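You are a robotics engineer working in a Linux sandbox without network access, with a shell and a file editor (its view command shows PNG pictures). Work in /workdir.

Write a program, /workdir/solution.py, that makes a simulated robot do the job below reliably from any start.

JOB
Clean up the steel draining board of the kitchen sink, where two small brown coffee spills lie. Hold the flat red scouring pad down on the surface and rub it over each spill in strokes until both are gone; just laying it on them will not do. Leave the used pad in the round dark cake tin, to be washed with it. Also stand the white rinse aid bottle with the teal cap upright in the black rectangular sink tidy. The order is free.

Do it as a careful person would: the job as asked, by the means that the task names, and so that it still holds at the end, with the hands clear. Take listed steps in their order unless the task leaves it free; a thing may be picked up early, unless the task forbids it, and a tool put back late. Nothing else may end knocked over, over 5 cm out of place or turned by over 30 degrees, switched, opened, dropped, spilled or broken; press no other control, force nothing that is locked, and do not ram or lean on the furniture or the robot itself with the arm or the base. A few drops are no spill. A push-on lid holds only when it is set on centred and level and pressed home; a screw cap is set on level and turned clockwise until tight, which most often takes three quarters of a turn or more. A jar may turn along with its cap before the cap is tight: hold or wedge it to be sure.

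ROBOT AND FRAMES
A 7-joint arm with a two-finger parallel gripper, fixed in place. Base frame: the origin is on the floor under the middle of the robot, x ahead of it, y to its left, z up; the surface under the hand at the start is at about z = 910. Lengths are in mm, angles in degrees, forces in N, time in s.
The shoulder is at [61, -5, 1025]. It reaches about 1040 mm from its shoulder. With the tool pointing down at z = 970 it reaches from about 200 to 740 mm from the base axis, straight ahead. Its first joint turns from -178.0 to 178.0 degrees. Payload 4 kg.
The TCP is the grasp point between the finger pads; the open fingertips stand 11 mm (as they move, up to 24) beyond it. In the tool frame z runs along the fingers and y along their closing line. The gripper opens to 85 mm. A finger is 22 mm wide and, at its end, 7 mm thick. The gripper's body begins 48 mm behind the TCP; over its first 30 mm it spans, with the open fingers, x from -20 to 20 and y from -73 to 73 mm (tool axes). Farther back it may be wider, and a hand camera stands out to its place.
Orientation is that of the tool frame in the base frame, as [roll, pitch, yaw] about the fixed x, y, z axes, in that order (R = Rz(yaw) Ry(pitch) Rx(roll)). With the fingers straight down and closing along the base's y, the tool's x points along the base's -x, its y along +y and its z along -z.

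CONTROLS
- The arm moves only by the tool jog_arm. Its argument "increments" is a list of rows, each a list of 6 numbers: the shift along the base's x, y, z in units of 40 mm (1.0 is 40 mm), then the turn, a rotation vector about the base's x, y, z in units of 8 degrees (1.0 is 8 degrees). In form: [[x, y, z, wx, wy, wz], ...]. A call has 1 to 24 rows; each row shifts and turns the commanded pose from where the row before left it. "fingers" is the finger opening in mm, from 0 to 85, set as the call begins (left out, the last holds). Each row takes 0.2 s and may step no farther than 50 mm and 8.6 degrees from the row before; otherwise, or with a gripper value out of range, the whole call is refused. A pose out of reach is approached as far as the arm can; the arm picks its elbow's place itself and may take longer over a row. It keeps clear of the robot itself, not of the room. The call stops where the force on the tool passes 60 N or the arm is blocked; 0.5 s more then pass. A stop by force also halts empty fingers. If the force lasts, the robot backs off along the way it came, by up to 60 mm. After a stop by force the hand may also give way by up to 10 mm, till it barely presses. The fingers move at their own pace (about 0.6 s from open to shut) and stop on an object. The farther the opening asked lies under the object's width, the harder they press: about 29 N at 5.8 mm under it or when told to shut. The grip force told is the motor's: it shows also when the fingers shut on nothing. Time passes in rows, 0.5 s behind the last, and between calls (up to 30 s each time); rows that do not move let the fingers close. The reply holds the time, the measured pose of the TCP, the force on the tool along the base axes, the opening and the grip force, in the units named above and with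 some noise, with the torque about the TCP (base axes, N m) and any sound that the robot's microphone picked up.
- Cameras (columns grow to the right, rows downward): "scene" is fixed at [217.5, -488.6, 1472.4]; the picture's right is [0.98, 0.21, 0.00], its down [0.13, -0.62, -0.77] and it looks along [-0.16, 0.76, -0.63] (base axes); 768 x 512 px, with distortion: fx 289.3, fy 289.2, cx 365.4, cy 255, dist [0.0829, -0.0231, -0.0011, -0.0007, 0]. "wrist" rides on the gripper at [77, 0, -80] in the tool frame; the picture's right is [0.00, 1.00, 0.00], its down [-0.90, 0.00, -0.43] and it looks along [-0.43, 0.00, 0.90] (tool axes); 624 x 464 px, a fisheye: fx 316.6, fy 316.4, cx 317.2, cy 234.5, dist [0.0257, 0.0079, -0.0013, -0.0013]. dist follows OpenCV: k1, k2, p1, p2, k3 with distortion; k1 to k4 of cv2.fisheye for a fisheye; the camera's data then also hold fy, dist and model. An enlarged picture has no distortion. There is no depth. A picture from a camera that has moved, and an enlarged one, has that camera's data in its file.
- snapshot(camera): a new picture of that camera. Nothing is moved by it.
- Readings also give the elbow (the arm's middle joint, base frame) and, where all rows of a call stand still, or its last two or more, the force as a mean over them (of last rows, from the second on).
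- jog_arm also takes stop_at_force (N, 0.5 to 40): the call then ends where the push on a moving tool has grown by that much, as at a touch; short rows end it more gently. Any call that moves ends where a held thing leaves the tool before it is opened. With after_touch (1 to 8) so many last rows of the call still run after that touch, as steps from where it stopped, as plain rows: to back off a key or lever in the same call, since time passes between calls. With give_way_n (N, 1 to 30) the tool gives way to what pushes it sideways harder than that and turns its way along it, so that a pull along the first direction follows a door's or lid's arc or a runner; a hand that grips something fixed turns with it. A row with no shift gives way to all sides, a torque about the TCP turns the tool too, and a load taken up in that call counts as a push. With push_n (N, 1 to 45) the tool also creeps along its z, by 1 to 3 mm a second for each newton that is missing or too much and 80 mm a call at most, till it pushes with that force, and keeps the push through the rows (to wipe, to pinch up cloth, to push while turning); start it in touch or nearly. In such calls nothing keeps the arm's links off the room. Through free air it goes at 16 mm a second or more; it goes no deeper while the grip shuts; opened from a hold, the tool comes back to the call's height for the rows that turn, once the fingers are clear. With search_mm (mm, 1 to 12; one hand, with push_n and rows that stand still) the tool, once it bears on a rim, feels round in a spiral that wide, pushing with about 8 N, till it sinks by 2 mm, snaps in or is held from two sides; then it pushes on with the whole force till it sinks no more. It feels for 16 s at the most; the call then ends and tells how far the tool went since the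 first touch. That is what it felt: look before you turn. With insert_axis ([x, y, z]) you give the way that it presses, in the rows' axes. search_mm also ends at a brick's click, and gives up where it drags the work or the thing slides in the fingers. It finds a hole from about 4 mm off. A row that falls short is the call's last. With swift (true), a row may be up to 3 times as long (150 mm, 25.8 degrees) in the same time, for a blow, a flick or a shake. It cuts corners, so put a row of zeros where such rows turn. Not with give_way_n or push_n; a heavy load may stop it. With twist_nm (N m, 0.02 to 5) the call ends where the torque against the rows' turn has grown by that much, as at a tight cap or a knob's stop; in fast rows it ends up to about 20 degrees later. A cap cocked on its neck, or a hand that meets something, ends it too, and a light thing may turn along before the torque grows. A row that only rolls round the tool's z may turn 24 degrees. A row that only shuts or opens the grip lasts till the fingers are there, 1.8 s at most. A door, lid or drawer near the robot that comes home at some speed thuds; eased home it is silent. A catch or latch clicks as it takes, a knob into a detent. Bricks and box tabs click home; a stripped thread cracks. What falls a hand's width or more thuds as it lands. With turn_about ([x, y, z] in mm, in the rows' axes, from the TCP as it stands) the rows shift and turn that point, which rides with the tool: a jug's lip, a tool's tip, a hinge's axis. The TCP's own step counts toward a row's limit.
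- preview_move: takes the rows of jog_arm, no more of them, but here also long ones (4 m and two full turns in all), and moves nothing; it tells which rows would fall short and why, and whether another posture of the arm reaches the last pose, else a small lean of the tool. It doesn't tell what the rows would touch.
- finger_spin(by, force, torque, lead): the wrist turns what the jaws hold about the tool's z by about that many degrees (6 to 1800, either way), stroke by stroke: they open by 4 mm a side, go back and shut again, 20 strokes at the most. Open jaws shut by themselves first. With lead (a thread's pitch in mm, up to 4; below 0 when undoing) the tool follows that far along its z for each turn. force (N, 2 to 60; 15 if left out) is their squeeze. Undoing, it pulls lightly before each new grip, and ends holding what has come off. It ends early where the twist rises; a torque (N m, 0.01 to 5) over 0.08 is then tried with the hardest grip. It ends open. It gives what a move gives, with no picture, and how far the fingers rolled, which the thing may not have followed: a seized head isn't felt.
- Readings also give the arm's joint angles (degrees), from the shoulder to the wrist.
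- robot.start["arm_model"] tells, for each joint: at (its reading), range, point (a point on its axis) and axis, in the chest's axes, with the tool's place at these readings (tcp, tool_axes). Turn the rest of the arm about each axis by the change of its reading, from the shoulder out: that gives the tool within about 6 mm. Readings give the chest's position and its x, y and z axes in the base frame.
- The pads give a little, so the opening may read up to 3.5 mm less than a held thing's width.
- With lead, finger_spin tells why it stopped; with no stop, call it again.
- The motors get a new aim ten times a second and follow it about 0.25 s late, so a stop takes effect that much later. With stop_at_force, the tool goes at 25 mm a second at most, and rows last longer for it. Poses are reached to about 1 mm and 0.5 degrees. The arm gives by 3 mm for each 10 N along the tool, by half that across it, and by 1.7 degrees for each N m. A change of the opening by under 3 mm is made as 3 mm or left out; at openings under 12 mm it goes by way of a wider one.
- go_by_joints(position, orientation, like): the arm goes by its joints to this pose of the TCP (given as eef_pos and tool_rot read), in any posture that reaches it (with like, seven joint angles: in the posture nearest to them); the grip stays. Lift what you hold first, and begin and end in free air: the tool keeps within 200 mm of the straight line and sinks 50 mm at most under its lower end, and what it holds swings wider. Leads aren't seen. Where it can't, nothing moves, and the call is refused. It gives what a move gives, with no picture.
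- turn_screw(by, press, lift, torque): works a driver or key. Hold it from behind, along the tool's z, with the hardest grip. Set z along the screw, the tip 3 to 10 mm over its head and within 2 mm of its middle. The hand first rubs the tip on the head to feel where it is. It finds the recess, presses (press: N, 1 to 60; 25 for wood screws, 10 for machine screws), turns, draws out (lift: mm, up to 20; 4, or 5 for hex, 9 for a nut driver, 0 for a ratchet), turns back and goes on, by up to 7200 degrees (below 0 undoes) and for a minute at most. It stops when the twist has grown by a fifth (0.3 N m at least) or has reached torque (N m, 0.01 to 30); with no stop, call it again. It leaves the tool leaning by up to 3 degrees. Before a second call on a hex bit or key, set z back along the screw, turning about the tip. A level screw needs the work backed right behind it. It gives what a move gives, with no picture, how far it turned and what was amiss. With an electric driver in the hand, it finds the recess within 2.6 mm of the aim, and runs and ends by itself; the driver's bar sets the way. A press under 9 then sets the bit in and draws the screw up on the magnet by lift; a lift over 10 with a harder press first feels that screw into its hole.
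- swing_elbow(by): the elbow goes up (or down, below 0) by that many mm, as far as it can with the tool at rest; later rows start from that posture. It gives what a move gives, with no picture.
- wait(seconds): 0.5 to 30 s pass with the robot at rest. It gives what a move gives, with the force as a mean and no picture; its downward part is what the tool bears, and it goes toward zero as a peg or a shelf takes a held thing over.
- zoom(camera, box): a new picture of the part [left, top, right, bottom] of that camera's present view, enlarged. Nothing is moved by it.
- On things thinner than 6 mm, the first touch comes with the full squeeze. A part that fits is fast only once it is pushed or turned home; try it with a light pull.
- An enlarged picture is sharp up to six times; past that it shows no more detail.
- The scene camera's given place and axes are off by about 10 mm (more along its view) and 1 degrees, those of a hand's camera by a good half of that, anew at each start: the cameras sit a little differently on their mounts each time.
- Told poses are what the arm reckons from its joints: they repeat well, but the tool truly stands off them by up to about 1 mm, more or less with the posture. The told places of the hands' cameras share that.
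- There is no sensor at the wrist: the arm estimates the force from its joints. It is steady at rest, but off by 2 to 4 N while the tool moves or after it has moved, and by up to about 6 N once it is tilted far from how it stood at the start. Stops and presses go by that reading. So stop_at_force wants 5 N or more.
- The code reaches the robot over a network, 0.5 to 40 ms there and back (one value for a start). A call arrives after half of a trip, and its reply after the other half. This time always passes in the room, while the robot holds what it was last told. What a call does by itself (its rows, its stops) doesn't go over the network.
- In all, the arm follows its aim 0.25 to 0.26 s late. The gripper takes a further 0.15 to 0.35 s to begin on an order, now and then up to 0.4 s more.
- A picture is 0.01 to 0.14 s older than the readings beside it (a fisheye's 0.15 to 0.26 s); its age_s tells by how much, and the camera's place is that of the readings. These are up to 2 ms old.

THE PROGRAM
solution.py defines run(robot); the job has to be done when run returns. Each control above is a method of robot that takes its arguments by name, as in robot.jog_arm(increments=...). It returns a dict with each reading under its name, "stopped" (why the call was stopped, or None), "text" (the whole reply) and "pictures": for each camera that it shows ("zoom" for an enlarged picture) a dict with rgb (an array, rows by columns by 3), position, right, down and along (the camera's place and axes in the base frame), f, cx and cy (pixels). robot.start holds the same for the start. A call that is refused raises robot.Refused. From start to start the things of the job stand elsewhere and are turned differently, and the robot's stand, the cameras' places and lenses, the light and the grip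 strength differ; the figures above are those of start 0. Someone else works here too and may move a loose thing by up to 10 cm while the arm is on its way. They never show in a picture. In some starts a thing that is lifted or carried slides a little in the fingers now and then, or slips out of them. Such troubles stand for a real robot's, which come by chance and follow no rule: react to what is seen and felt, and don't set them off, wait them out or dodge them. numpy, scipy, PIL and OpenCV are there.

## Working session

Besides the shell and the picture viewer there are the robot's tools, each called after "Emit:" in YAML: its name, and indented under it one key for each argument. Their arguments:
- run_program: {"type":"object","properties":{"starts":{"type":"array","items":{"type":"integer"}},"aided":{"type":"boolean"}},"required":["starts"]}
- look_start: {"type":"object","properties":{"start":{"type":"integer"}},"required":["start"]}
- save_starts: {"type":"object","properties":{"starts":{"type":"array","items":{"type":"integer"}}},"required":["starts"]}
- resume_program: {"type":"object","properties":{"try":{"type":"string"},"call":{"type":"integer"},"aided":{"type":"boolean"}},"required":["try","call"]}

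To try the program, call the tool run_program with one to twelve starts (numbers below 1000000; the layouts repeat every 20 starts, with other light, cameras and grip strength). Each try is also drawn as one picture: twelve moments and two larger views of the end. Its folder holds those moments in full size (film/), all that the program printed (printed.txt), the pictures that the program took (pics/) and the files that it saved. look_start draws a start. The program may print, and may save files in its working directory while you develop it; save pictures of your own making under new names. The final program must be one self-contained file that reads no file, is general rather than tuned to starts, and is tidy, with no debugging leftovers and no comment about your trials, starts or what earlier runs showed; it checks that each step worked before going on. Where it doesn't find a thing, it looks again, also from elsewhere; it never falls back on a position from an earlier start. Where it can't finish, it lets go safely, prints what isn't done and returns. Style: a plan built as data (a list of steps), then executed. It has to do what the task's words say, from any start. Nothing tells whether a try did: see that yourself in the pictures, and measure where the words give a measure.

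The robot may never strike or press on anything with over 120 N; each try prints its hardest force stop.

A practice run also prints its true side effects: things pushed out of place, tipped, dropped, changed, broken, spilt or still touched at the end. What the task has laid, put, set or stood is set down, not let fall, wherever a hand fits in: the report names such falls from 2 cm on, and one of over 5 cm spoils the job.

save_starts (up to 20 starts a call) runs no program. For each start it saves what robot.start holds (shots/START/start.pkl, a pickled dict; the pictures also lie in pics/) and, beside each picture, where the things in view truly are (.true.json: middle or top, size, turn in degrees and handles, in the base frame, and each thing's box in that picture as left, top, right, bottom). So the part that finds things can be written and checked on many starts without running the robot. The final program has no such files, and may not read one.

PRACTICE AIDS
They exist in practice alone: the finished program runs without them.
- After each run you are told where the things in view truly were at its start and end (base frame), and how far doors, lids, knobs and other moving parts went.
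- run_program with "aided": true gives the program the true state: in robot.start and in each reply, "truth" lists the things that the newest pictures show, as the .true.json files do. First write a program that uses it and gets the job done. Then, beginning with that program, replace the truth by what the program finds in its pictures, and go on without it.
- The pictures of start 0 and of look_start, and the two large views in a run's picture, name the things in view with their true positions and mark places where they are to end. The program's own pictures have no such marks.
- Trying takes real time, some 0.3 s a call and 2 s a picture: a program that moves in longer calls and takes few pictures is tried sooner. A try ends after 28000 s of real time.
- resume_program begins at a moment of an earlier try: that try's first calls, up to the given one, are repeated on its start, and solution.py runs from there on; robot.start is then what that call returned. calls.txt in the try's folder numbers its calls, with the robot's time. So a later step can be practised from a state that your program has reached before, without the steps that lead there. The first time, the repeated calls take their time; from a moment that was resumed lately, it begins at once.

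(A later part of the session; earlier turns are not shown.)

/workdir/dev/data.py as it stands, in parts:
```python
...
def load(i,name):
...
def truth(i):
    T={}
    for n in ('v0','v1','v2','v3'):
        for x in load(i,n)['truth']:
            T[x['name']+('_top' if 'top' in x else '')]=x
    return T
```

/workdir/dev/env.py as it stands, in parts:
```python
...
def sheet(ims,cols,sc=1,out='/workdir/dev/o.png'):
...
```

```bash
cd /workdir; cat src/30_things.py src/50_arm.py
```

```text
# ---------------------------------------------------------------- finding things

def turned(angle):
    c, s = np.cos(np.radians(angle)), np.sin(np.radians(angle))
    return np.array([[c, -s], [s, c]])


def heading(angle):
    return turned(angle)[:, 0]


def wrap(angle, period=360.0):
    return (angle + period / 2) % period - period / 2


def at_height(xy, z):
    xy = np.asarray(xy, float)[..., :2]
    return np.concatenate([xy, np.full(xy.shape[:-1] + (1,), float(z))], -1)


def box_distance(points, centre, yaw, half, corner=0.0):
    """Signed distance of points from a rectangle."""
    q = np.abs((np.asarray(points)[..., :2] - centre) @ turned(yaw)) - (np.asarray(half) - corner)
    return np.linalg.norm(np.maximum(q, 0), axis=-1) + np.minimum(q.max(-1), 0) - corner


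def box_outline(half, count=10, inset=8.0):
    """Points along a rectangle's sides, with their outward normals."""
    points, normals = [], []
    for axis, sign in itertools.product((0, 1), (1, -1)):
        side, normal = np.zeros((count, 2)), np.zeros((count, 2))
        side[:, axis], normal[:, axis] = sign * half[axis], sign
        side[:, 1 - axis] = np.linspace(-1, 1, count) * (half[1 - axis] - inset)
        points.append(side)
        normals.append(normal)
    return np.vstack(points), np.vstack(normals)


def ring(count):
    angles = np.linspace(0, 2 * np.pi, count, endpoint=False)
    return np.column_stack([np.cos(angles), np.sin(angles)])


@dataclass
class Thing:
    xy: np.ndarray
    yaw: float = 0.0
    z: float = 0.0
    score: float = 0.0


class LevelMap:
    """Edges and darkness of several views, laid on one level plane: only edges at that height agree."""
    STEP = 1.5

    def __init__(self, views, z, area=SINK_AREA):
        self.corner = np.array([area[0][0], area[1][0]])
        grid = np.stack(np.meshgrid(*[np.arange(a, b, self.STEP) for a, b in area], indexing="ij"), -1)
        self.shape = grid.shape[:2]
        total, weight = 0.0, 0.0
        for view in views:
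            pixels = view.project(at_height(grid, z))
            grey = cv2.GaussianBlur(view.sample(view.log_grey, pixels), (0, 0), 0.8)
            seen = ndimage.binary_erosion(view.sees(pixels), iterations=3)
            gx, gy = np.gradient(grey)
            ux, uy = np.array([gx, gy]) / np.sqrt(gx * gx + gy * gy + 0.035 ** 2)
            bright = np.percentile(view.log_grey[view.clear], 75)
            dark = np.clip((bright - grey - 0.25) / 0.6, 0, 1)
            total = total + np.array([ux, uy, ux * ux - uy * uy, 2 * ux * uy, dark]) * seen
            weight = weight + seen
        self.layers = (total / np.maximum(weight, 1)).astype(np.float32)
        self.soft = ndimage.gaussian_filter(self.layers, (0, 1.5, 1.5))

    @staticmethod
    def _taps(model, yaw):
        """The model's points when turned, and the weight of each layer at each."""
        points, normals, inside, signed = model
        n = normals @ turned(yaw).T
        edge = np.column_stack([signed * n, (1 - signed) * (n[:, 0] ** 2 - n[:, 1] ** 2),
                                (1 - signed) * 2 * n[:, 0] * n[:, 1], np.zeros(len(n))]) / len(n)
        body = np.tile([0, 0, 0, 0, 0.4 / max(len(inside), 1)], (len(inside), 1))
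        return np.vstack([points, inside]) @ turned(yaw).T, np.vstack([edge, body])

    def score(self, model, xy, yaw, layers=None):
        points, weights = self._taps(model, yaw)
        at = ((points + xy - self.corner) / self.STEP).T
        layers = self.layers if layers is None else layers
        return sum(ndimage.map_coordinates(layer, at, order=1) @ w for layer, w in zip(layers, weights.T))

    def find(self, model, yaws, least):
        """The best pose of an outline model, or None if it scores too little."""
        margin, stride = 80, 2
        padded = np.pad(self.soft, ((0, 0), (margin, margin), (margin, margin)))
        guesses = []
        for yaw in yaws:
            points, weights = self._taps(model, yaw)
            scores = 0.0
            for (i, j), w in zip(np.rint(points / self.STEP).astype(int) + margin, weights.astype(np.float32)):
                scores = scores + np.tensordot(w, padded[:, i:i + self.shape[0]:stride, j:j + self.shape[1]:stride], 1)
            cell = np.unravel_index(scores.argmax(), scores.shape)
            guesses.append((scores.max(), *(self.corner + np.array(cell) * stride * self.STEP), yaw))
        found = []
        for _, *pose in sorted(guesses, reverse=True)[:4]:
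            for layers in (self.soft, self.layers):
                fit = optimize.minimize(lambda p: -self.score(model, p[:2], p[2], layers), pose, method="Nelder-Mead",
                                        options={"initial_simplex": np.vstack([pose, pose + 2 * np.eye(3)]),
                                                 "xatol": 0.1, "fatol": 1e-3})
                pose = fit.x
            found.append(Thing(pose[:2], pose[2], score=-fit.fun))
        best = max(found, key=lambda thing: thing.score)
        return best if best.score >= least else None


def find_tin(views):
    model = (ring(72) * (TIN_RADIUS - 0.5), ring(72), ring(24) * (TIN_RADIUS - 14), 0.6)
    return LevelMap(views, TIN_RIM_Z).find(model, [0.0], least=0.5)


def find_tidy(views):
    """The tidy's box; its yaw points to the side with the tray."""
    model = (*box_outline(TIDY_HALF - 1.5, 12), box_outline(TIDY_HALF - 12, 5, 0)[0], 0.6)
    tidy = LevelMap(views, TIDY_RIM_Z).find(model, np.arange(0, 180, 5.0), least=0.55)
    if tidy is None:
        return None
    points, normals = box_outline([TIDY_TRAY, TIDY_HALF[1] + 1], 24, 4)
    outer = points[:, 0] > TIDY_HALF[0] + 8
    tray = (points[outer], normals[outer], np.zeros((0, 2)), 0.6)
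    floor = LevelMap(views, BOARD_Z + 3, [(c - 150, c + 150) for c in tidy.xy])
    sides = [tidy.yaw, tidy.yaw + 180]
    scores = [floor.score(tray, tidy.xy, yaw, floor.soft) for yaw in sides]
    if max(scores) < 0.15:  # out of sight, so it lies behind the box
        scores = [heading(yaw) @ (tidy.xy - views[0].origin[:2]) for yaw in sides]
    tidy.yaw = wrap(sides[int(np.argmax(scores))])
    return tidy


def balanced(view):
    """The picture without its colour cast, scaled so that the pale surfaces are about 1."""
    rgb = cv2.GaussianBlur(view.rgb.astype(np.float32), (0, 0), 0.8)
    top, low = rgb.max(2), rgb.min(2)
    pale = view.clear & (top > 90) & (top < 245) & (top - low < 0.22 * top)
    white = np.median(rgb[pale], axis=0) if pale.sum() > 500 else np.full(3, 180.0)
    clipped = np.clip((top - 235) / 20, 0, 1)[..., None]
    return (rgb / (white * (1 - clipped) + white.mean() * clipped)).astype(np.float32)


def hue_planes(view):
    hue, saturation, value = cv2.split(cv2.cvtColor(balanced(view), cv2.COLOR_RGB2HSV))
    return wrap(hue), saturation, value


def blobs(mask, least):
    """Masks of the connected parts with at least so many pixels, the largest first."""
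    count, labels, stats, _ = cv2.connectedComponentsWithStats(mask.astype(np.uint8))
    areas = stats[:, cv2.CC_STAT_AREA]
    return [labels == k for k in sorted(range(1, count), key=lambda k: -areas[k]) if areas[k] >= least]


def free_contour(view, mask):
    """The blob's outline pixels, apart from those where the hand or the picture's edge cuts it."""
    contours, _ = cv2.findContours(mask.astype(np.uint8), cv2.RETR_EXTERNAL, cv2.CHAIN_APPROX_NONE)
    contour = max(contours, key=len)[:, 0]
    return contour[ndimage.binary_erosion(view.clear, iterations=3)[contour[:, 1], contour[:, 0]]].astype(float)


def red_mask(view):
    hue, saturation, value = hue_planes(view)
    mask = (np.abs(hue + 2) < 11) & (saturation > 0.3) & (value > 0.25)
    return ndimage.binary_opening(mask, iterations=2)


def find_pad(view, z=BOARD_Z + 5.5):
    """The pad lying flat; yaw is that of its long side, score the share of its outline that shows."""
    for blob in blobs(red_mask(view) & view.clear, 400)[:3]:
        edge = view.on_level(free_contour(view, blob), z)[:, :2]
        if len(edge) < 60:
            continue
        centre, _, angle = cv2.minAreaRect(edge.astype(np.float32))
        fits = [optimize.least_squares(lambda p: box_distance(edge, p[:2], p[2], PAD_HALF - 0.5, 5),
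                                       [*(centre + shift * heading(yaw)), yaw], loss="cauchy", f_scale=2.0)
                for yaw in (angle, angle + 90) for shift in (0, -25, 25)]
        pose = min(fits, key=lambda fit: fit.cost).x
        outline = box_outline(PAD_HALF)[0] @ turned(pose[2]).T + pose[:2]
        shown = (np.linalg.norm(outline[:, None] - edge, axis=2).min(1) < 5).mean()
        if shown > 0.45:
            return Thing(pose[:2], wrap(pose[2], 180), z, shown)
    return None


def teal_mask(view):
    hue, saturation, value = hue_planes(view)
    return (np.abs(wrap(hue - 178)) < 19) & (saturation > 0.4) & (value > 0.16)


def cylinder_outline(view, centre, axis, radius, length):
    """The outline of a cylinder in the picture."""
    across = np.linalg.svd(np.asarray(axis, float)[None])[2][1:]
    rim = ring(32) @ across * radius
    points = np.vstack([centre + rim + np.asarray(axis) * s * length / 2 for s in (1, -1)])
    return cv2.convexHull(view.project(points).astype(np.float32))


def find_caps(view, axis=UP):
    """Middles of teal blobs that have a cap's outline, placed by their size; the best first."""
    caps = []
    mask = ndimage.binary_opening(teal_mask(view), iterations=2)
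    for blob in blobs(mask & view.clear, 60)[:6]:
        edge = free_contour(view, blob)
        hull_area = cv2.contourArea(cv2.convexHull(edge.astype(np.float32))) if len(edge) > 20 else 0
        if hull_area < 50 or blob.sum() < 0.8 * hull_area:
            continue
        edge = edge[::max(len(edge) // 50, 1)]
        distance = view.focal[0] * (CAP_RADIUS + 2) / np.sqrt(hull_area / np.pi)

        def misfit(centre):
            outline = cylinder_outline(view, centre, axis, CAP_RADIUS, CAP_HEIGHT + 2)
            return np.array([cv2.pointPolygonTest(outline, tuple(p), True) - 0.5 for p in edge])

        fit = optimize.least_squares(misfit, view.origin + view.rays(edge.mean(0))[0] * distance,
                                     loss="soft_l1", diff_step=1e-4, max_nfev=30)
        error = np.abs(fit.fun).mean() / np.sqrt(hull_area / np.pi)
        caps.append((error, fit.x))
    return [centre for error, centre in sorted(caps, key=lambda cap: cap[0]) if error < 0.08]


def find_bottle(view, foot_z=COUNTER_Z):
    """The bottle standing on a surface at that height."""
    cap_z = foot_z + BOTTLE_HEIGHT - CAP_HEIGHT / 2 - 1
    for centre in find_caps(view):
        placed = view.on_level(view.project(centre), cap_z)[0]
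        if np.linalg.norm(placed - centre) < 0.2 * np.linalg.norm(placed - view.origin):
            return Thing(placed[:2], z=foot_z)
    return None


# ---------------------------------------------------------------- moving the arm

class Failed(Exception):
    """A step did not work out."""


def facing(yaw, tilt=0.0, roll=0.0):
    """Tool axes: fingers down, then leaning by `tilt` towards the heading `yaw`; the camera leads unless rolled."""
    return Rotation.from_euler("ZYZ", [yaw, -tilt, roll], degrees=True).as_matrix() @ np.diag([1.0, -1.0, -1.0])


def bearing(xy):
    """The heading from the shoulder to a place."""
    return float(np.degrees(np.arctan2(xy[1] - SHOULDER[1], xy[0] - SHOULDER[0])))


def rows_between(position, axes, to_position, to_axes, step, turn_step=8.0):
    shift = np.asarray(to_position, float) - position
    turn = Rotation.from_matrix(to_axes @ axes.T).as_rotvec(degrees=True)
    count = int(max(1, np.ceil(np.linalg.norm(shift) / step), np.ceil(np.linalg.norm(turn) / turn_step)))
    return [[*(shift / count / 40), *(turn / count / 8)]] * count


class Arm:
    STILL = [0.0] * 6

    def __init__(self, robot):
        self.robot, self.reading, self.mount = robot, robot.start, None

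    @property
    def position(self):
        return np.array(self.reading["eef_pos"], float)

    @property
    def axes(self):
        return tool_axes(self.reading)

    @property
    def opening(self):
        return self.reading["gripper_width"]

    @property
    def force(self):
        return np.array(self.reading["wrist_force"], float)

    def jog(self, rows, **options):
        """Run any number of rows; the reason for a stop, or None."""
        for i in range(0, len(rows), 24):
            self.reading = self.robot.jog_arm(increments=[[float(x) for x in row] for row in rows[i:i + 24]], **options)
            if self.reading["stopped"]:
                break
        return self.reading["stopped"]

    def follow(self, poses, step=35.0, turn_step=8.0, **options):
        """Pass through poses (position, axes) in one go."""
        rows, here = [], (self.position, self.axes)
        for pose in poses:
            rows += rows_between(*here, *pose, step, turn_step)
            here = (np.asarray(pose[0], float), pose[1])
        return self.jog(rows, **options)

    def move(self, position, axes=None, **options):
        return self.follow([(position, self.axes if axes is None else axes)], **options)

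    def shift(self, offset, **options):
        return self.move(self.position + offset, **options)

    def settle(self, rows=2, **options):
        return self.jog([self.STILL] * rows, **options)

    def look(self, camera="wrist"):
        if camera == "wrist":
            self.settle(1)
        reply = {**self.reading, "pictures": self.robot.snapshot(camera=camera)["pictures"]}
        return View(reply, camera, self.mount if camera == "wrist" else None)
```

```bash
cd /workdir; cat dev/build.sh dev/dbg.py dev/env.py dev/data.py dev/m.py dev/last.sh dev/exp_base.py dev/exp3.py
```

```text
cd /workdir; cat src/*.py dev/dbg.py $1 > solution.py

# ---- development aids
import pickle
np.set_printoptions(precision=1,suppress=True,linewidth=200)
class Spy:
    def __init__(s,r): s.r=r; s.start=r.start; s.Refused=r.Refused; s.n=0; s.reading=r.start; s.truth={}; s.f=open('log.txt','w')
    def __getattr__(s,name):
        def call(**k):
            s.n+=1; l=getattr(s.r,name)(**k)
            for x in l.get('truth') or []: s.truth[x['name']+('_top' if 'top' in x else '')]=x
            if 'eef_pos' in l:
                s.reading=l
                o={a:b for a,b in k.items() if a!='increments'}
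                print(s.n,name,len(k.get('increments',[])),o,'t',l['clock'],'p',l['eef_pos'],'r',l['tool_rot'],'F',l['wrist_force'],'w',l['gripper_width'],l['grip_force'],'q',[int(q) for q in l['joint angles']],str(l['stopped'])[:70] if l['stopped'] else '',[x for x in l['text'].split('\n') if 'sound' in x or 'short' in x or 'hear' in x] or '',file=s.f,flush=True)
            elif l.get('pictures'):
                pickle.dump({**s.reading,'pictures':l['pictures'],'truth':l.get('truth')},open(f'view{s.n:03d}.pkl','wb'))
                print(s.n,name,k,[(x['name'],x.get('centre'),x.get('corners',x.get('yaw')),x.get('tilt')) for x in l.get('truth') or [] if x['name'] in ('scouring pad','rinse aid bottle')],file=s.f,flush=True)
            return l
        return call
def prep(robot):
    robot=Spy(robot); a=Arm(robot)
    a.move(at_height(a.position,1230))
    a.reading=robot.go_by_joints(position=[560,140,1220],orientation=list(Rotation.from_matrix(facing(0,25)).as_euler('xyz',degrees=True)),like=[-15,15,0,70,0,70,-15])
    vs=[a.look()]
    a.move([660,100,1190],facing(0,25)); vs.append(a.look())
    a.mount,_=fit_mount(vs)
    return robot,a
import sys, time; sys.path.insert(0,'/workdir/dev')
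from data import *
for f in sorted(glob.glob('/workdir/src/*.py')): exec(compile(open(f).read(),f,'exec'))
np.set_printoptions(precision=1,suppress=True,linewidth=200)
def sheet(ims,cols,sc=1,out='/workdir/dev/o.png'):
    ims=[cv2.resize(i,None,fx=sc,fy=sc,interpolation=cv2.INTER_AREA if sc<1 else cv2.INTER_CUBIC) for i in ims]
    h=max(i.shape[0] for i in ims); w=max(i.shape[1] for i in ims); rows=(len(ims)+cols-1)//cols
    S=np.zeros((rows*h,cols*w,3),np.uint8)
    for k,i in enumerate(ims):
        S[k//cols*h:k//cols*h+i.shape[0],k%cols*w:k%cols*w+i.shape[1]]=i
        cv2.putText(S,str(k),(k%cols*w+4,k//cols*h+16),0,.55,(255,0,255),2)
    cv2.imwrite(out,S[...,::-1])
import pickle, glob, numpy as np
from scipy.spatial.transform import Rotation as Rot
def load(i,name):
    d=glob.glob(f'/workdir/runs/00[67]_start{i}')[0]
    r=pickle.load(open(f'{d}/{name}.pkl','rb'))
    s=pickle.load(open(f'/workdir/shots/{i}/start.pkl','rb'))
    R0=Rot.from_euler('xyz',s['tool_rot'],degrees=True).as_matrix(); w=s['pictures']['wrist']
    A0=np.column_stack([w['right'],w['down'],w['along']]); t=R0.T@(w['position']-s['eef_pos']); C=R0.T@A0
    w=r['pictures']['wrist']; R=Rot.from_matrix(np.column_stack([w['right'],w['down'],w['along']])@C.T)
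    r['eef_pos']=list(w['position']-R.as_matrix()@t); r['tool_rot']=list(R.as_euler('xyz',degrees=True)); r['gripper_width']=85.2
    return r
def truth(i):
    T={}
    for n in ('v0','v1','v2','v3'):
        for x in load(i,n)['truth']:
            T[x['name']+('_top' if 'top' in x else '')]=x
    return T
import sys,cv2,numpy as np
# m.py out cols scale files...
out,cols,sc=sys.argv[1],int(sys.argv[2]),float(sys.argv[3])
ims=[cv2.imread(f) for f in sys.argv[4:]]
ims=[cv2.resize(i,None,fx=sc,fy=sc,interpolation=cv2.INTER_AREA if sc<1 else cv2.INTER_CUBIC) for i in ims]
h=max(i.shape[0] for i in ims); w=max(i.shape[1] for i in ims)
rows=(len(ims)+cols-1)//cols
S=np.zeros((rows*h,cols*w,3),np.uint8)
for k,i in enumerate(ims):
    S[k//cols*h:k//cols*h+i.shape[0],k%cols*w:k%cols*w+i.shape[1]]=i
    cv2.putText(S,str(k),(k%cols*w+4,k//cols*h+16),0,.55,(255,0,255),2)
cv2.imwrite(out,S)
ls -d /workdir/runs/* | tail -1
def run(robot):
    robot,a=prep(robot)
    def tr(): a.look(); t=robot.truth['scouring pad']; return t
    def pose():
        t=tr(); c=np.array(t['centre'][:2])
        if 'corners' not in t: return c,t['yaw']
        k=np.array(t['corners'])[:,:2]; e=[k[1]-k[0],k[2]-k[1]]; e=max(e,key=np.linalg.norm); return c,np.degrees(np.arctan2(e[1],e[0]))
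    def arrange():
        for _ in range(3):
            a.move([500,90,1050],facing(0,0,-90),fingers=50); c,yaw=pose(); d=wrap(90-yaw,180)
            if abs(d)<5 and np.linalg.norm(c-[495,110])<12: return c
            R0=facing(-d/2,0,-90); a.move(at_height(c,945),R0); c2,_=pose()
            if np.linalg.norm(c2-c)>5: continue
            a.move(at_height(c,915),step=4,stop_at_force=5); a.settle(3,push_n=10); z=a.position[2]
            a.follow([([495,110,z],R0),([495,110,z],facing(d/2,0,-90))],step=20,turn_step=5,push_n=10); a.shift([0,0,30])
        return c
def run(robot):
    robot,a=prep(robot)
    def tr(): a.look(); t=robot.truth['scouring pad']; return t
    def pose():
        t=tr(); c=np.array(t['centre'][:2])
        if 'corners' not in t: return c,t['yaw']
        k=np.array(t['corners'])[:,:2]; e=[k[1]-k[0],k[2]-k[1]]; e=max(e,key=np.linalg.norm); return c,np.degrees(np.arctan2(e[1],e[0]))
    def arrange():
        for _ in range(3):
            a.move([500,90,1050],facing(0,0,-90),fingers=50); c,yaw=pose(); d=wrap(90-yaw,180)
            if abs(d)<5 and np.linalg.norm(c-[495,110])<12: return c
            R0=facing(-d/2,0,-90); a.move(at_height(c,945),R0); c2,_=pose()
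            if np.linalg.norm(c2-c)>5: continue
            a.move(at_height(c,915),step=4,stop_at_force=5); a.settle(3,push_n=10); z=a.position[2]
            a.follow([([495,110,z],R0),([495,110,z],facing(d/2,0,-90))],step=20,turn_step=5,push_n=10); a.shift([0,0,30])
        return c
    def rel(t): return (np.array(t['corners'])-a.position).round().astype(int).tolist(),round(t['top_z']-a.position[2])
    for off,opening,f in [(0,85,10),(0,85,18),(0,85,28),(8,85,12),(16,85,12),(25,85,12),(47,70,12)]:
        c=arrange(); x=c[0]+off
        a.move([x,c[1],945],facing(0,0,-90),fingers=opening); a.move([x,c[1],905],step=4,stop_at_force=5); a.settle(4,push_n=f)
        a.settle(6,push_n=f,fingers=0); t=tr(); print('PINCH',off,opening,f,a.position,a.opening,t['centre'],t.get('top_z'))
        s=a.shift([0,0,130],step=12); a.settle(3); t=tr(); print('   up',s and s[:40],a.opening,rel(t))
        if not s:
            p=a.position; s=a.follow([(p+d,a.axes) for d in ([0,100,0],[0,-50,0],[-60,0,0],[0,0,0])*2]); a.settle(20); t=tr(); print('   held',s and s[:40],a.opening,rel(t))
            a.move([500+off,110,p[2]]); a.move([500+off,110,942],step=10,stop_at_force=8)
            a.settle(3,fingers=60); a.shift([0,0,60])
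```

View /workdir/start0/pics/000_scene.png

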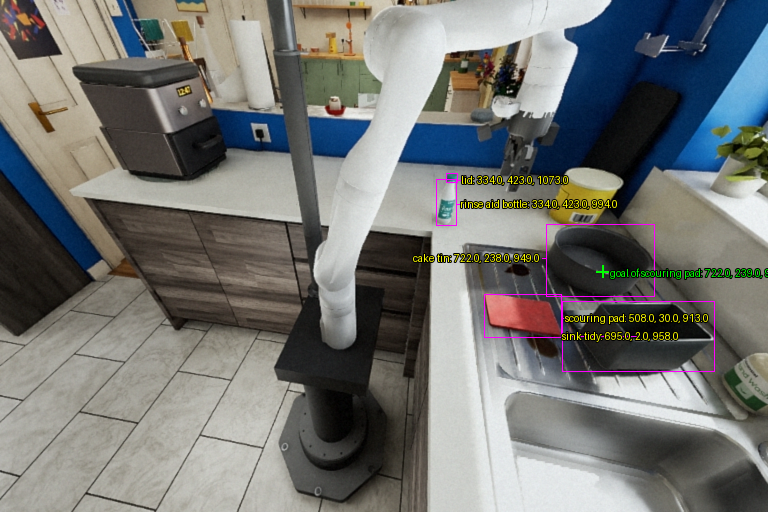

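```bash
cd /workdir; cat > dev/t7.py <<'E'
exec(open('/workdir/dev/env.py').read())
ims=[load(i,'v0')['pictures']['wrist']['rgb'] for i in range(20)]
sheet(ims[:12],4,0.75)
for i in range(20):
    T=truth(i)
    print(i,{k:(np.array(v.get('centre',v.get('top'))).round().tolist()[:2],v.get('yaw')) for k,v in T.items() if k in('scouring pad','rinse aid bottle','sink tidy','cake tin')})
print(T.keys())
E
python3 dev/t7.py
```

```text
0 {'rinse aid bottle': ([334.0, 423.0], 33.0), 'scouring pad': ([508.0, 30.0], 180.0), 'cake tin': ([722.0, 238.0], 180.0), 'sink tidy': ([695.0, 2.0], 102.0)}
1 {'rinse aid bottle': ([431.0, 540.0], 141.0), 'scouring pad': ([508.0, 130.0], 180.0), 'sink tidy': ([701.0, 102.0], 68.0), 'cake tin': ([722.0, 338.0], 180.0)}
2 {'rinse aid bottle': ([440.0, 540.0], -141.0), 'scouring pad': ([508.0, 80.0], 180.0), 'sink tidy': ([715.0, 47.0], 18.0), 'cake tin': ([722.0, 288.0], 180.0)}
3 {'rinse aid bottle': ([256.0, 451.0], 123.0), 'scouring pad': ([508.0, 80.0], 180.0), 'sink tidy': ([708.0, 25.0], -175.0), 'cake tin': ([722.0, 288.0], 180.0)}
4 {'rinse aid bottle': ([347.0, 464.0], -97.0), 'scouring pad': ([558.0, 80.0], 180.0), 'sink tidy': ([771.0, 22.0], 3.0), 'cake tin': ([772.0, 288.0], 180.0)}
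5 {'rinse aid bottle': ([551.0, 692.0], 69.0), 'scouring pad': ([564.0, 92.0], 161.0), 'sink tidy': ([748.0, 19.0], -180.0), 'cake tin': ([772.0, 288.0], 180.0)}
6 {'rinse aid bottle': ([401.0, 522.0], 118.0), 'scouring pad': ([558.0, 130.0], 180.0), 'sink tidy': ([761.0, 108.0], 70.0), 'cake tin': ([772.0, 338.0], 180.0)}
7 {'rinse aid bottle': ([434.0, 473.0], -11.0), 'scouring pad': ([506.0, 48.0], 95.0), 'cake tin': ([722.0, 238.0], 180.0), 'sink tidy': ([704.0, -39.0], 158.0)}
8 {'rinse aid bottle': ([284.0, 583.0], 119.0), 'scouring pad': ([508.0, 130.0], 180.0), 'sink tidy': ([709.0, 106.0], 130.0), 'cake tin': ([722.0, 338.0], 180.0)}
9 {'rinse aid bottle': ([397.0, 624.0], -68.0), 'scouring pad': ([508.0, 30.0], 180.0), 'cake tin': ([722.0, 238.0], 180.0), 'sink tidy': ([729.0, -36.0], -87.0)}
10 {'rinse aid bottle': ([669.0, 590.0], -65.0), 'scouring pad': ([575.0, 129.0], -116.0), 'sink tidy': ([793.0, 120.0], 180.0), 'cake tin': ([772.0, 338.0], 180.0)}
11 {'rinse aid bottle': ([429.0, 593.0], 170.0), 'scouring pad': ([525.0, 87.0], -65.0), 'sink tidy': ([706.0, 60.0], -162.0), 'cake tin': ([722.0, 288.0], 180.0)}
12 {'rinse aid bottle': ([405.0, 465.0], -147.0), 'scouring pad': ([508.0, 80.0], 180.0), 'sink tidy': ([701.0, 7.0], -75.0), 'cake tin': ([722.0, 288.0], 180.0)}
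13 {'rinse aid bottle': ([427.0, 529.0], -57.0), 'scouring pad': ([560.0, 120.0], -105.0), 'sink tidy': ([767.0, 92.0], -113.0), 'cake tin': ([772.0, 338.0], 180.0)}
14 {'rinse aid bottle': ([328.0, 518.0], -142.0), 'scouring pad': ([558.0, 130.0], 180.0), 'sink tidy': ([776.0, 102.0], 174.0), 'cake tin': ([772.0, 338.0], 180.0)}
15 {'rinse aid bottle': ([322.0, 460.0], -79.0), 'scouring pad': ([515.0, 18.0], 121.0), 'cake tin': ([722.0, 238.0], 180.0), 'sink tidy': ([703.0, -25.0], 164.0)}
16 {'rinse aid bottle': ([528.0, 390.0], -33.0), 'scouring pad': ([558.0, 80.0], 180.0), 'sink tidy': ([750.0, 21.0], -73.0), 'cake tin': ([772.0, 288.0], 180.0)}
17 {'rinse aid bottle': ([530.0, 454.0], -100.0), 'scouring pad': ([517.0, 20.0], 107.0), 'cake tin': ([722.0, 238.0], 180.0), 'sink tidy': ([705.0, -21.0], 16.0)}
18 {'rinse aid bottle': ([446.0, 463.0], 43.0), 'scouring pad': ([508.0, 80.0], 180.0), 'sink tidy': ([692.0, 66.0], -170.0), 'cake tin': ([722.0, 288.0], 180.0)}
19 {'rinse aid bottle': ([455.0, 624.0], 157.0), 'scouring pad': ([490.0, 26.0], -82.0), 'cake tin': ([729.0, 170.0], 90.0), 'sink tidy': ([741.0, -55.0], 173.0)}
dict_keys(['rinse aid bottle', 'scouring pad', 'cake tin_top', 'cake tin', 'sink tidy', 'soap dispenser pump', 'sink tidy_top', 'soap dispenser', 'lid', 'hand gel bottle', 'plug', 'pot plant', 'kitchen sink tap spout', 'cleaning wipes tub'])
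```

View /workdir/dev/o.png

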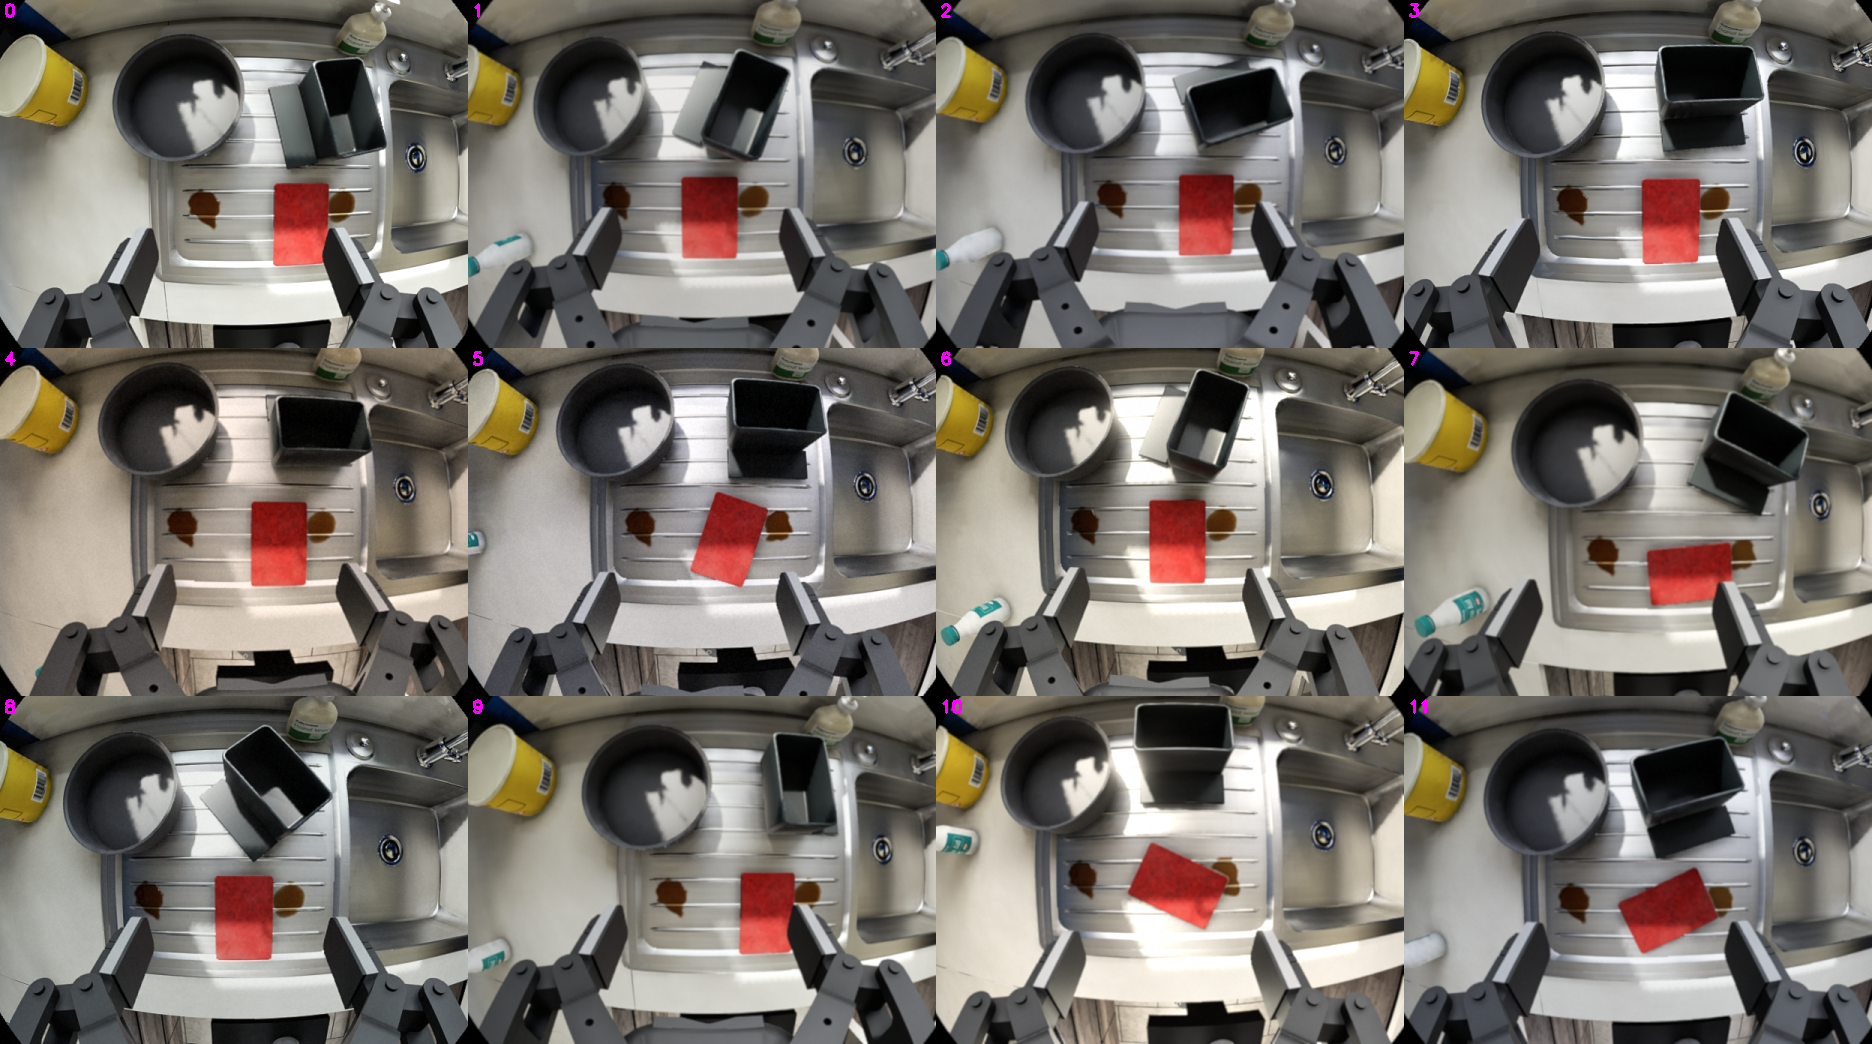

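```bash
cd /workdir; for r in 002 003 004 005 008 009 010; do echo $r; ls runs/${r}_start0 | tr '\n' ' ' | cut -c1-400; echo; ls runs/${r}_start0/pics | tr '\n' ' ' | cut -c1-600; echo; done
```

```text
002
calls.txt film film.png pics printed.txt solution.py v0.pkl v1.pkl v2.pkl v3.pkl v4.pkl 

000_scene.json 000_scene.png 000_wrist.json 000_wrist.png 002_wrist.json 002_wrist.png 004_wrist.json 004_wrist.png 006_wrist.json 006_wrist.png 009_wrist.json 009_wrist.png 011_wrist.json 011_wrist.png 012_zoom.json 012_zoom.png 

003
calls.txt film film.png pics printed.txt solution.py 

000_scene.json 000_scene.png 000_wrist.json 000_wrist.png 006_wrist.json 006_wrist.png 007_zoom.json 007_zoom.png 009_wrist.json 009_wrist.png 010_zoom.json 010_zoom.png 013_wrist.json 013_wrist.png 014_zoom.json 014_zoom.png 016_wrist.json 016_wrist.png 017_zoom.json 017_zoom.png 019_wrist.json 019_wrist.png 020_zoom.json 020_zoom.png 

004
calls.txt film film.png pics printed.txt solution.py 

000_scene.json 000_scene.png 000_wrist.json 000_wrist.png 002_wrist.json 002_wrist.png 004_wrist.json 004_wrist.png 006_wrist.json 006_wrist.png 011_wrist.json 011_wrist.png 012_zoom.json 012_zoom.png 014_wrist.json 014_wrist.png 015_zoom.json 015_zoom.png 019_wrist.json 019_wrist.png 020_zoom.json 020_zoom.png 024_wrist.json 024_wrist.png 025_zoom.json 025_zoom.png 028_wrist.json 028_wrist.png 029_zoom.json 029_zoom.png 033_wrist.json 033_wrist.png 034_zoom.json 034_zoom.png 038_wrist.json 038_wrist.png 039_zoom.json 039_zoom.png 041_wrist.json 041_wrist.png 042_zoom.json 042_zoom.png 045_wri

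005
calls.txt film film.png g180_0.pkl g90_0.pkl g90_60.pkl pics printed.txt solution.py v0.pkl v1.pkl v2.pkl v3.pkl v4.pkl 

000_scene.json 000_scene.png 000_wrist.json 000_wrist.png 005_wrist.json 005_wrist.png 008_wrist.json 008_wrist.png 012_wrist.json 012_wrist.png 015_wrist.json 015_wrist.png 021_zoom.json 021_zoom.png 025_zoom.json 025_zoom.png 028_zoom.json 028_zoom.png 081_zoom.json 081_zoom.png 084_wrist.json 084_wrist.png 

008
calls.txt film film.png log.txt pics printed.txt solution.py view004.pkl view007.pkl view010.pkl view013.pkl view019.pkl view022.pkl view026.pkl view029.pkl view032.pkl view040.pkl view043.pkl view046.pkl view052.pkl view057.pkl view060.pkl view063.pkl view071.pkl view074.pkl view077.pkl view083.pkl 

000_scene.json 000_scene.png 000_wrist.json 000_wrist.png 005_wrist.json 005_wrist.png 008_wrist.json 008_wrist.png 012_wrist.json 012_wrist.png 015_wrist.json 015_wrist.png 022_wrist.json 022_wrist.png 026_wrist.json 026_wrist.png 031_wrist.json 031_wrist.png 034_wrist.json 034_wrist.png 038_wrist.json 038_wrist.png 048_wrist.json 048_wrist.png 052_wrist.json 052_wrist.png 055_wrist.json 055_wrist.png 062_wrist.json 062_wrist.png 068_wrist.json 068_wrist.png 072_wrist.json 072_wrist.png 075_wrist.json 075_wrist.png 085_wrist.json 085_wrist.png 089_wrist.json 089_wrist.png 092_wrist.json 092_w

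009
calls.txt film film.png log.txt pics printed.txt solution.py view004.pkl view007.pkl view010.pkl view013.pkl view016.pkl view019.pkl view027.pkl view033.pkl view037.pkl view041.pkl view046.pkl view049.pkl view056.pkl view062.pkl view066.pkl view070.pkl view075.pkl view078.pkl view085.pkl view091.pkl view095.pkl view099.pkl view104.pkl view107.pkl view114.pkl view120.pkl view124.pkl view128.pkl vie

000_scene.json 000_scene.png 000_wrist.json 000_wrist.png 005_wrist.json 005_wrist.png 008_wrist.json 008_wrist.png 012_wrist.json 012_wrist.png 015_wrist.json 015_wrist.png 019_wrist.json 019_wrist.png 022_wrist.json 022_wrist.png 032_wrist.json 032_wrist.png 040_wrist.json 040_wrist.png 045_wrist.json 045_wrist.png 050_wrist.json 050_wrist.png 056_wrist.json 056_wrist.png 059_wrist.json 059_wrist.png 067_wrist.json 067_wrist.png 074_wrist.json 074_wrist.png 079_wrist.json 079_wrist.png 084_wrist.json 084_wrist.png 090_wrist.json 090_wrist.png 093_wrist.json 093_wrist.png 101_wrist.json 101_w

010
calls.txt film film.png log.txt pics printed.txt solution.py view004.pkl view007.pkl view010.pkl view013.pkl view020.pkl view026.pkl view030.pkl view033.pkl view036.pkl view043.pkl view049.pkl view053.pkl view056.pkl view059.pkl view066.pkl view072.pkl view076.pkl view079.pkl view085.pkl view089.pkl view094.pkl view101.pkl view107.pkl view111.pkl view116.pkl view123.pkl view129.pkl view133.pkl vie

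000_scene.json 000_scene.png 000_wrist.json 000_wrist.png 005_wrist.json 005_wrist.png 008_wrist.json 008_wrist.png 012_wrist.json 012_wrist.png 015_wrist.json 015_wrist.png 024_wrist.json 024_wrist.png 032_wrist.json 032_wrist.png 036_wrist.json 036_wrist.png 040_wrist.json 040_wrist.png 043_wrist.json 043_wrist.png 051_wrist.json 051_wrist.png 059_wrist.json 059_wrist.png 063_wrist.json 063_wrist.png 067_wrist.json 067_wrist.png 070_wrist.json 070_wrist.png 078_wrist.json 078_wrist.png 085_wrist.json 085_wrist.png 090_wrist.json 090_wrist.png 093_wrist.json 093_wrist.png 101_wrist.json 101_w
```

```bash
cd /workdir; ls runs/004_start0/pics/*wrist.png | wc -l; python3 dev/m.py dev/o.png 5 0.6 $(ls runs/004_start0/pics/*wrist.png | tail -n +2 | head -20); tail -40 runs/004_start0/solution.py
```

```text
13
        s.last=s.r.jog_arm(increments=[[float(x) for x in r] for r in rows],**k); s.log(tag); return s.last
    def move(s,p,R=None,step=40,tag='',**k):
        R=s.R if R is None else R
        d=np.array(p,float)-s.p; w=Rot.from_matrix(R@s.R.T).as_rotvec(degrees=True)
        n=int(max(1,np.ceil(np.linalg.norm(d)/step),np.ceil(np.linalg.norm(w)/8)))
        rows=[list(d/n/40)+list(w/n/8)]*n
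        for i in range(0,n,24):
            s.jog(rows[i:i+24],tag,**k)
            if s.last['stopped']: break
        return s.last
    def grip(s,w): return s.jog([[0]*6]*4,'grip',fingers=w)
    def snap(s,cam='wrist',name=None):
        r=s.r.snapshot(camera=cam)
        if name: pickle.dump(r,open(name+'.pkl','wb'))
        return r
    def truth(s,name,r=None):
        r=r or s.last
        t=r.get('truth'); t=t['things'] if isinstance(t,dict) else t
        return [x for x in t if x['name']==name]
def run(robot):
    a=A(robot)
    def pad(): 
        r=a.snap(); t=a.truth('scouring pad',r); print('   PAD',t); return np.array(t[0]['centre'])
    def z(): robot.zoom(camera='scene',box=[450,230,700,400])
    a.move([508,30,1100],ori(0,0)); c=pad()
    a.move([508,30,1000],ori(0,0),fingers=50); c=pad()
    a.move([c[0],c[1],960],ori(0,0)); c=pad()
    a.move([c[0],c[1],945],ori(0,0))
    a.move([c[0],c[1],915],ori(0,0),step=4,stop_at_force=5,tag='TOUCH')
    a.jog([[0]*6]*4,push_n=10,tag='push'); pad(); z()
    def drag(x,y,step=20,f=10):
        d=np.array([x,y,0])-a.p*[1,1,0]; n=int(np.ceil(np.linalg.norm(d)/step))
        a.jog([list(d/n/40)+[0,0,0]]*n,push_n=f,tag='drag')
    drag(525,100); pad(); z()
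    for i in range(3):
        drag(525,-60); drag(525,100); pad(); z()
    for i in range(2):
        drag(525,215); drag(525,100); pad(); z()
    a.jog([[0]*6]*8,push_n=10,fingers=0,tag='pinch'); pad(); z()
    a.move(a.p+[0,0,100],step=10,tag='lift'); pad(); z()
```

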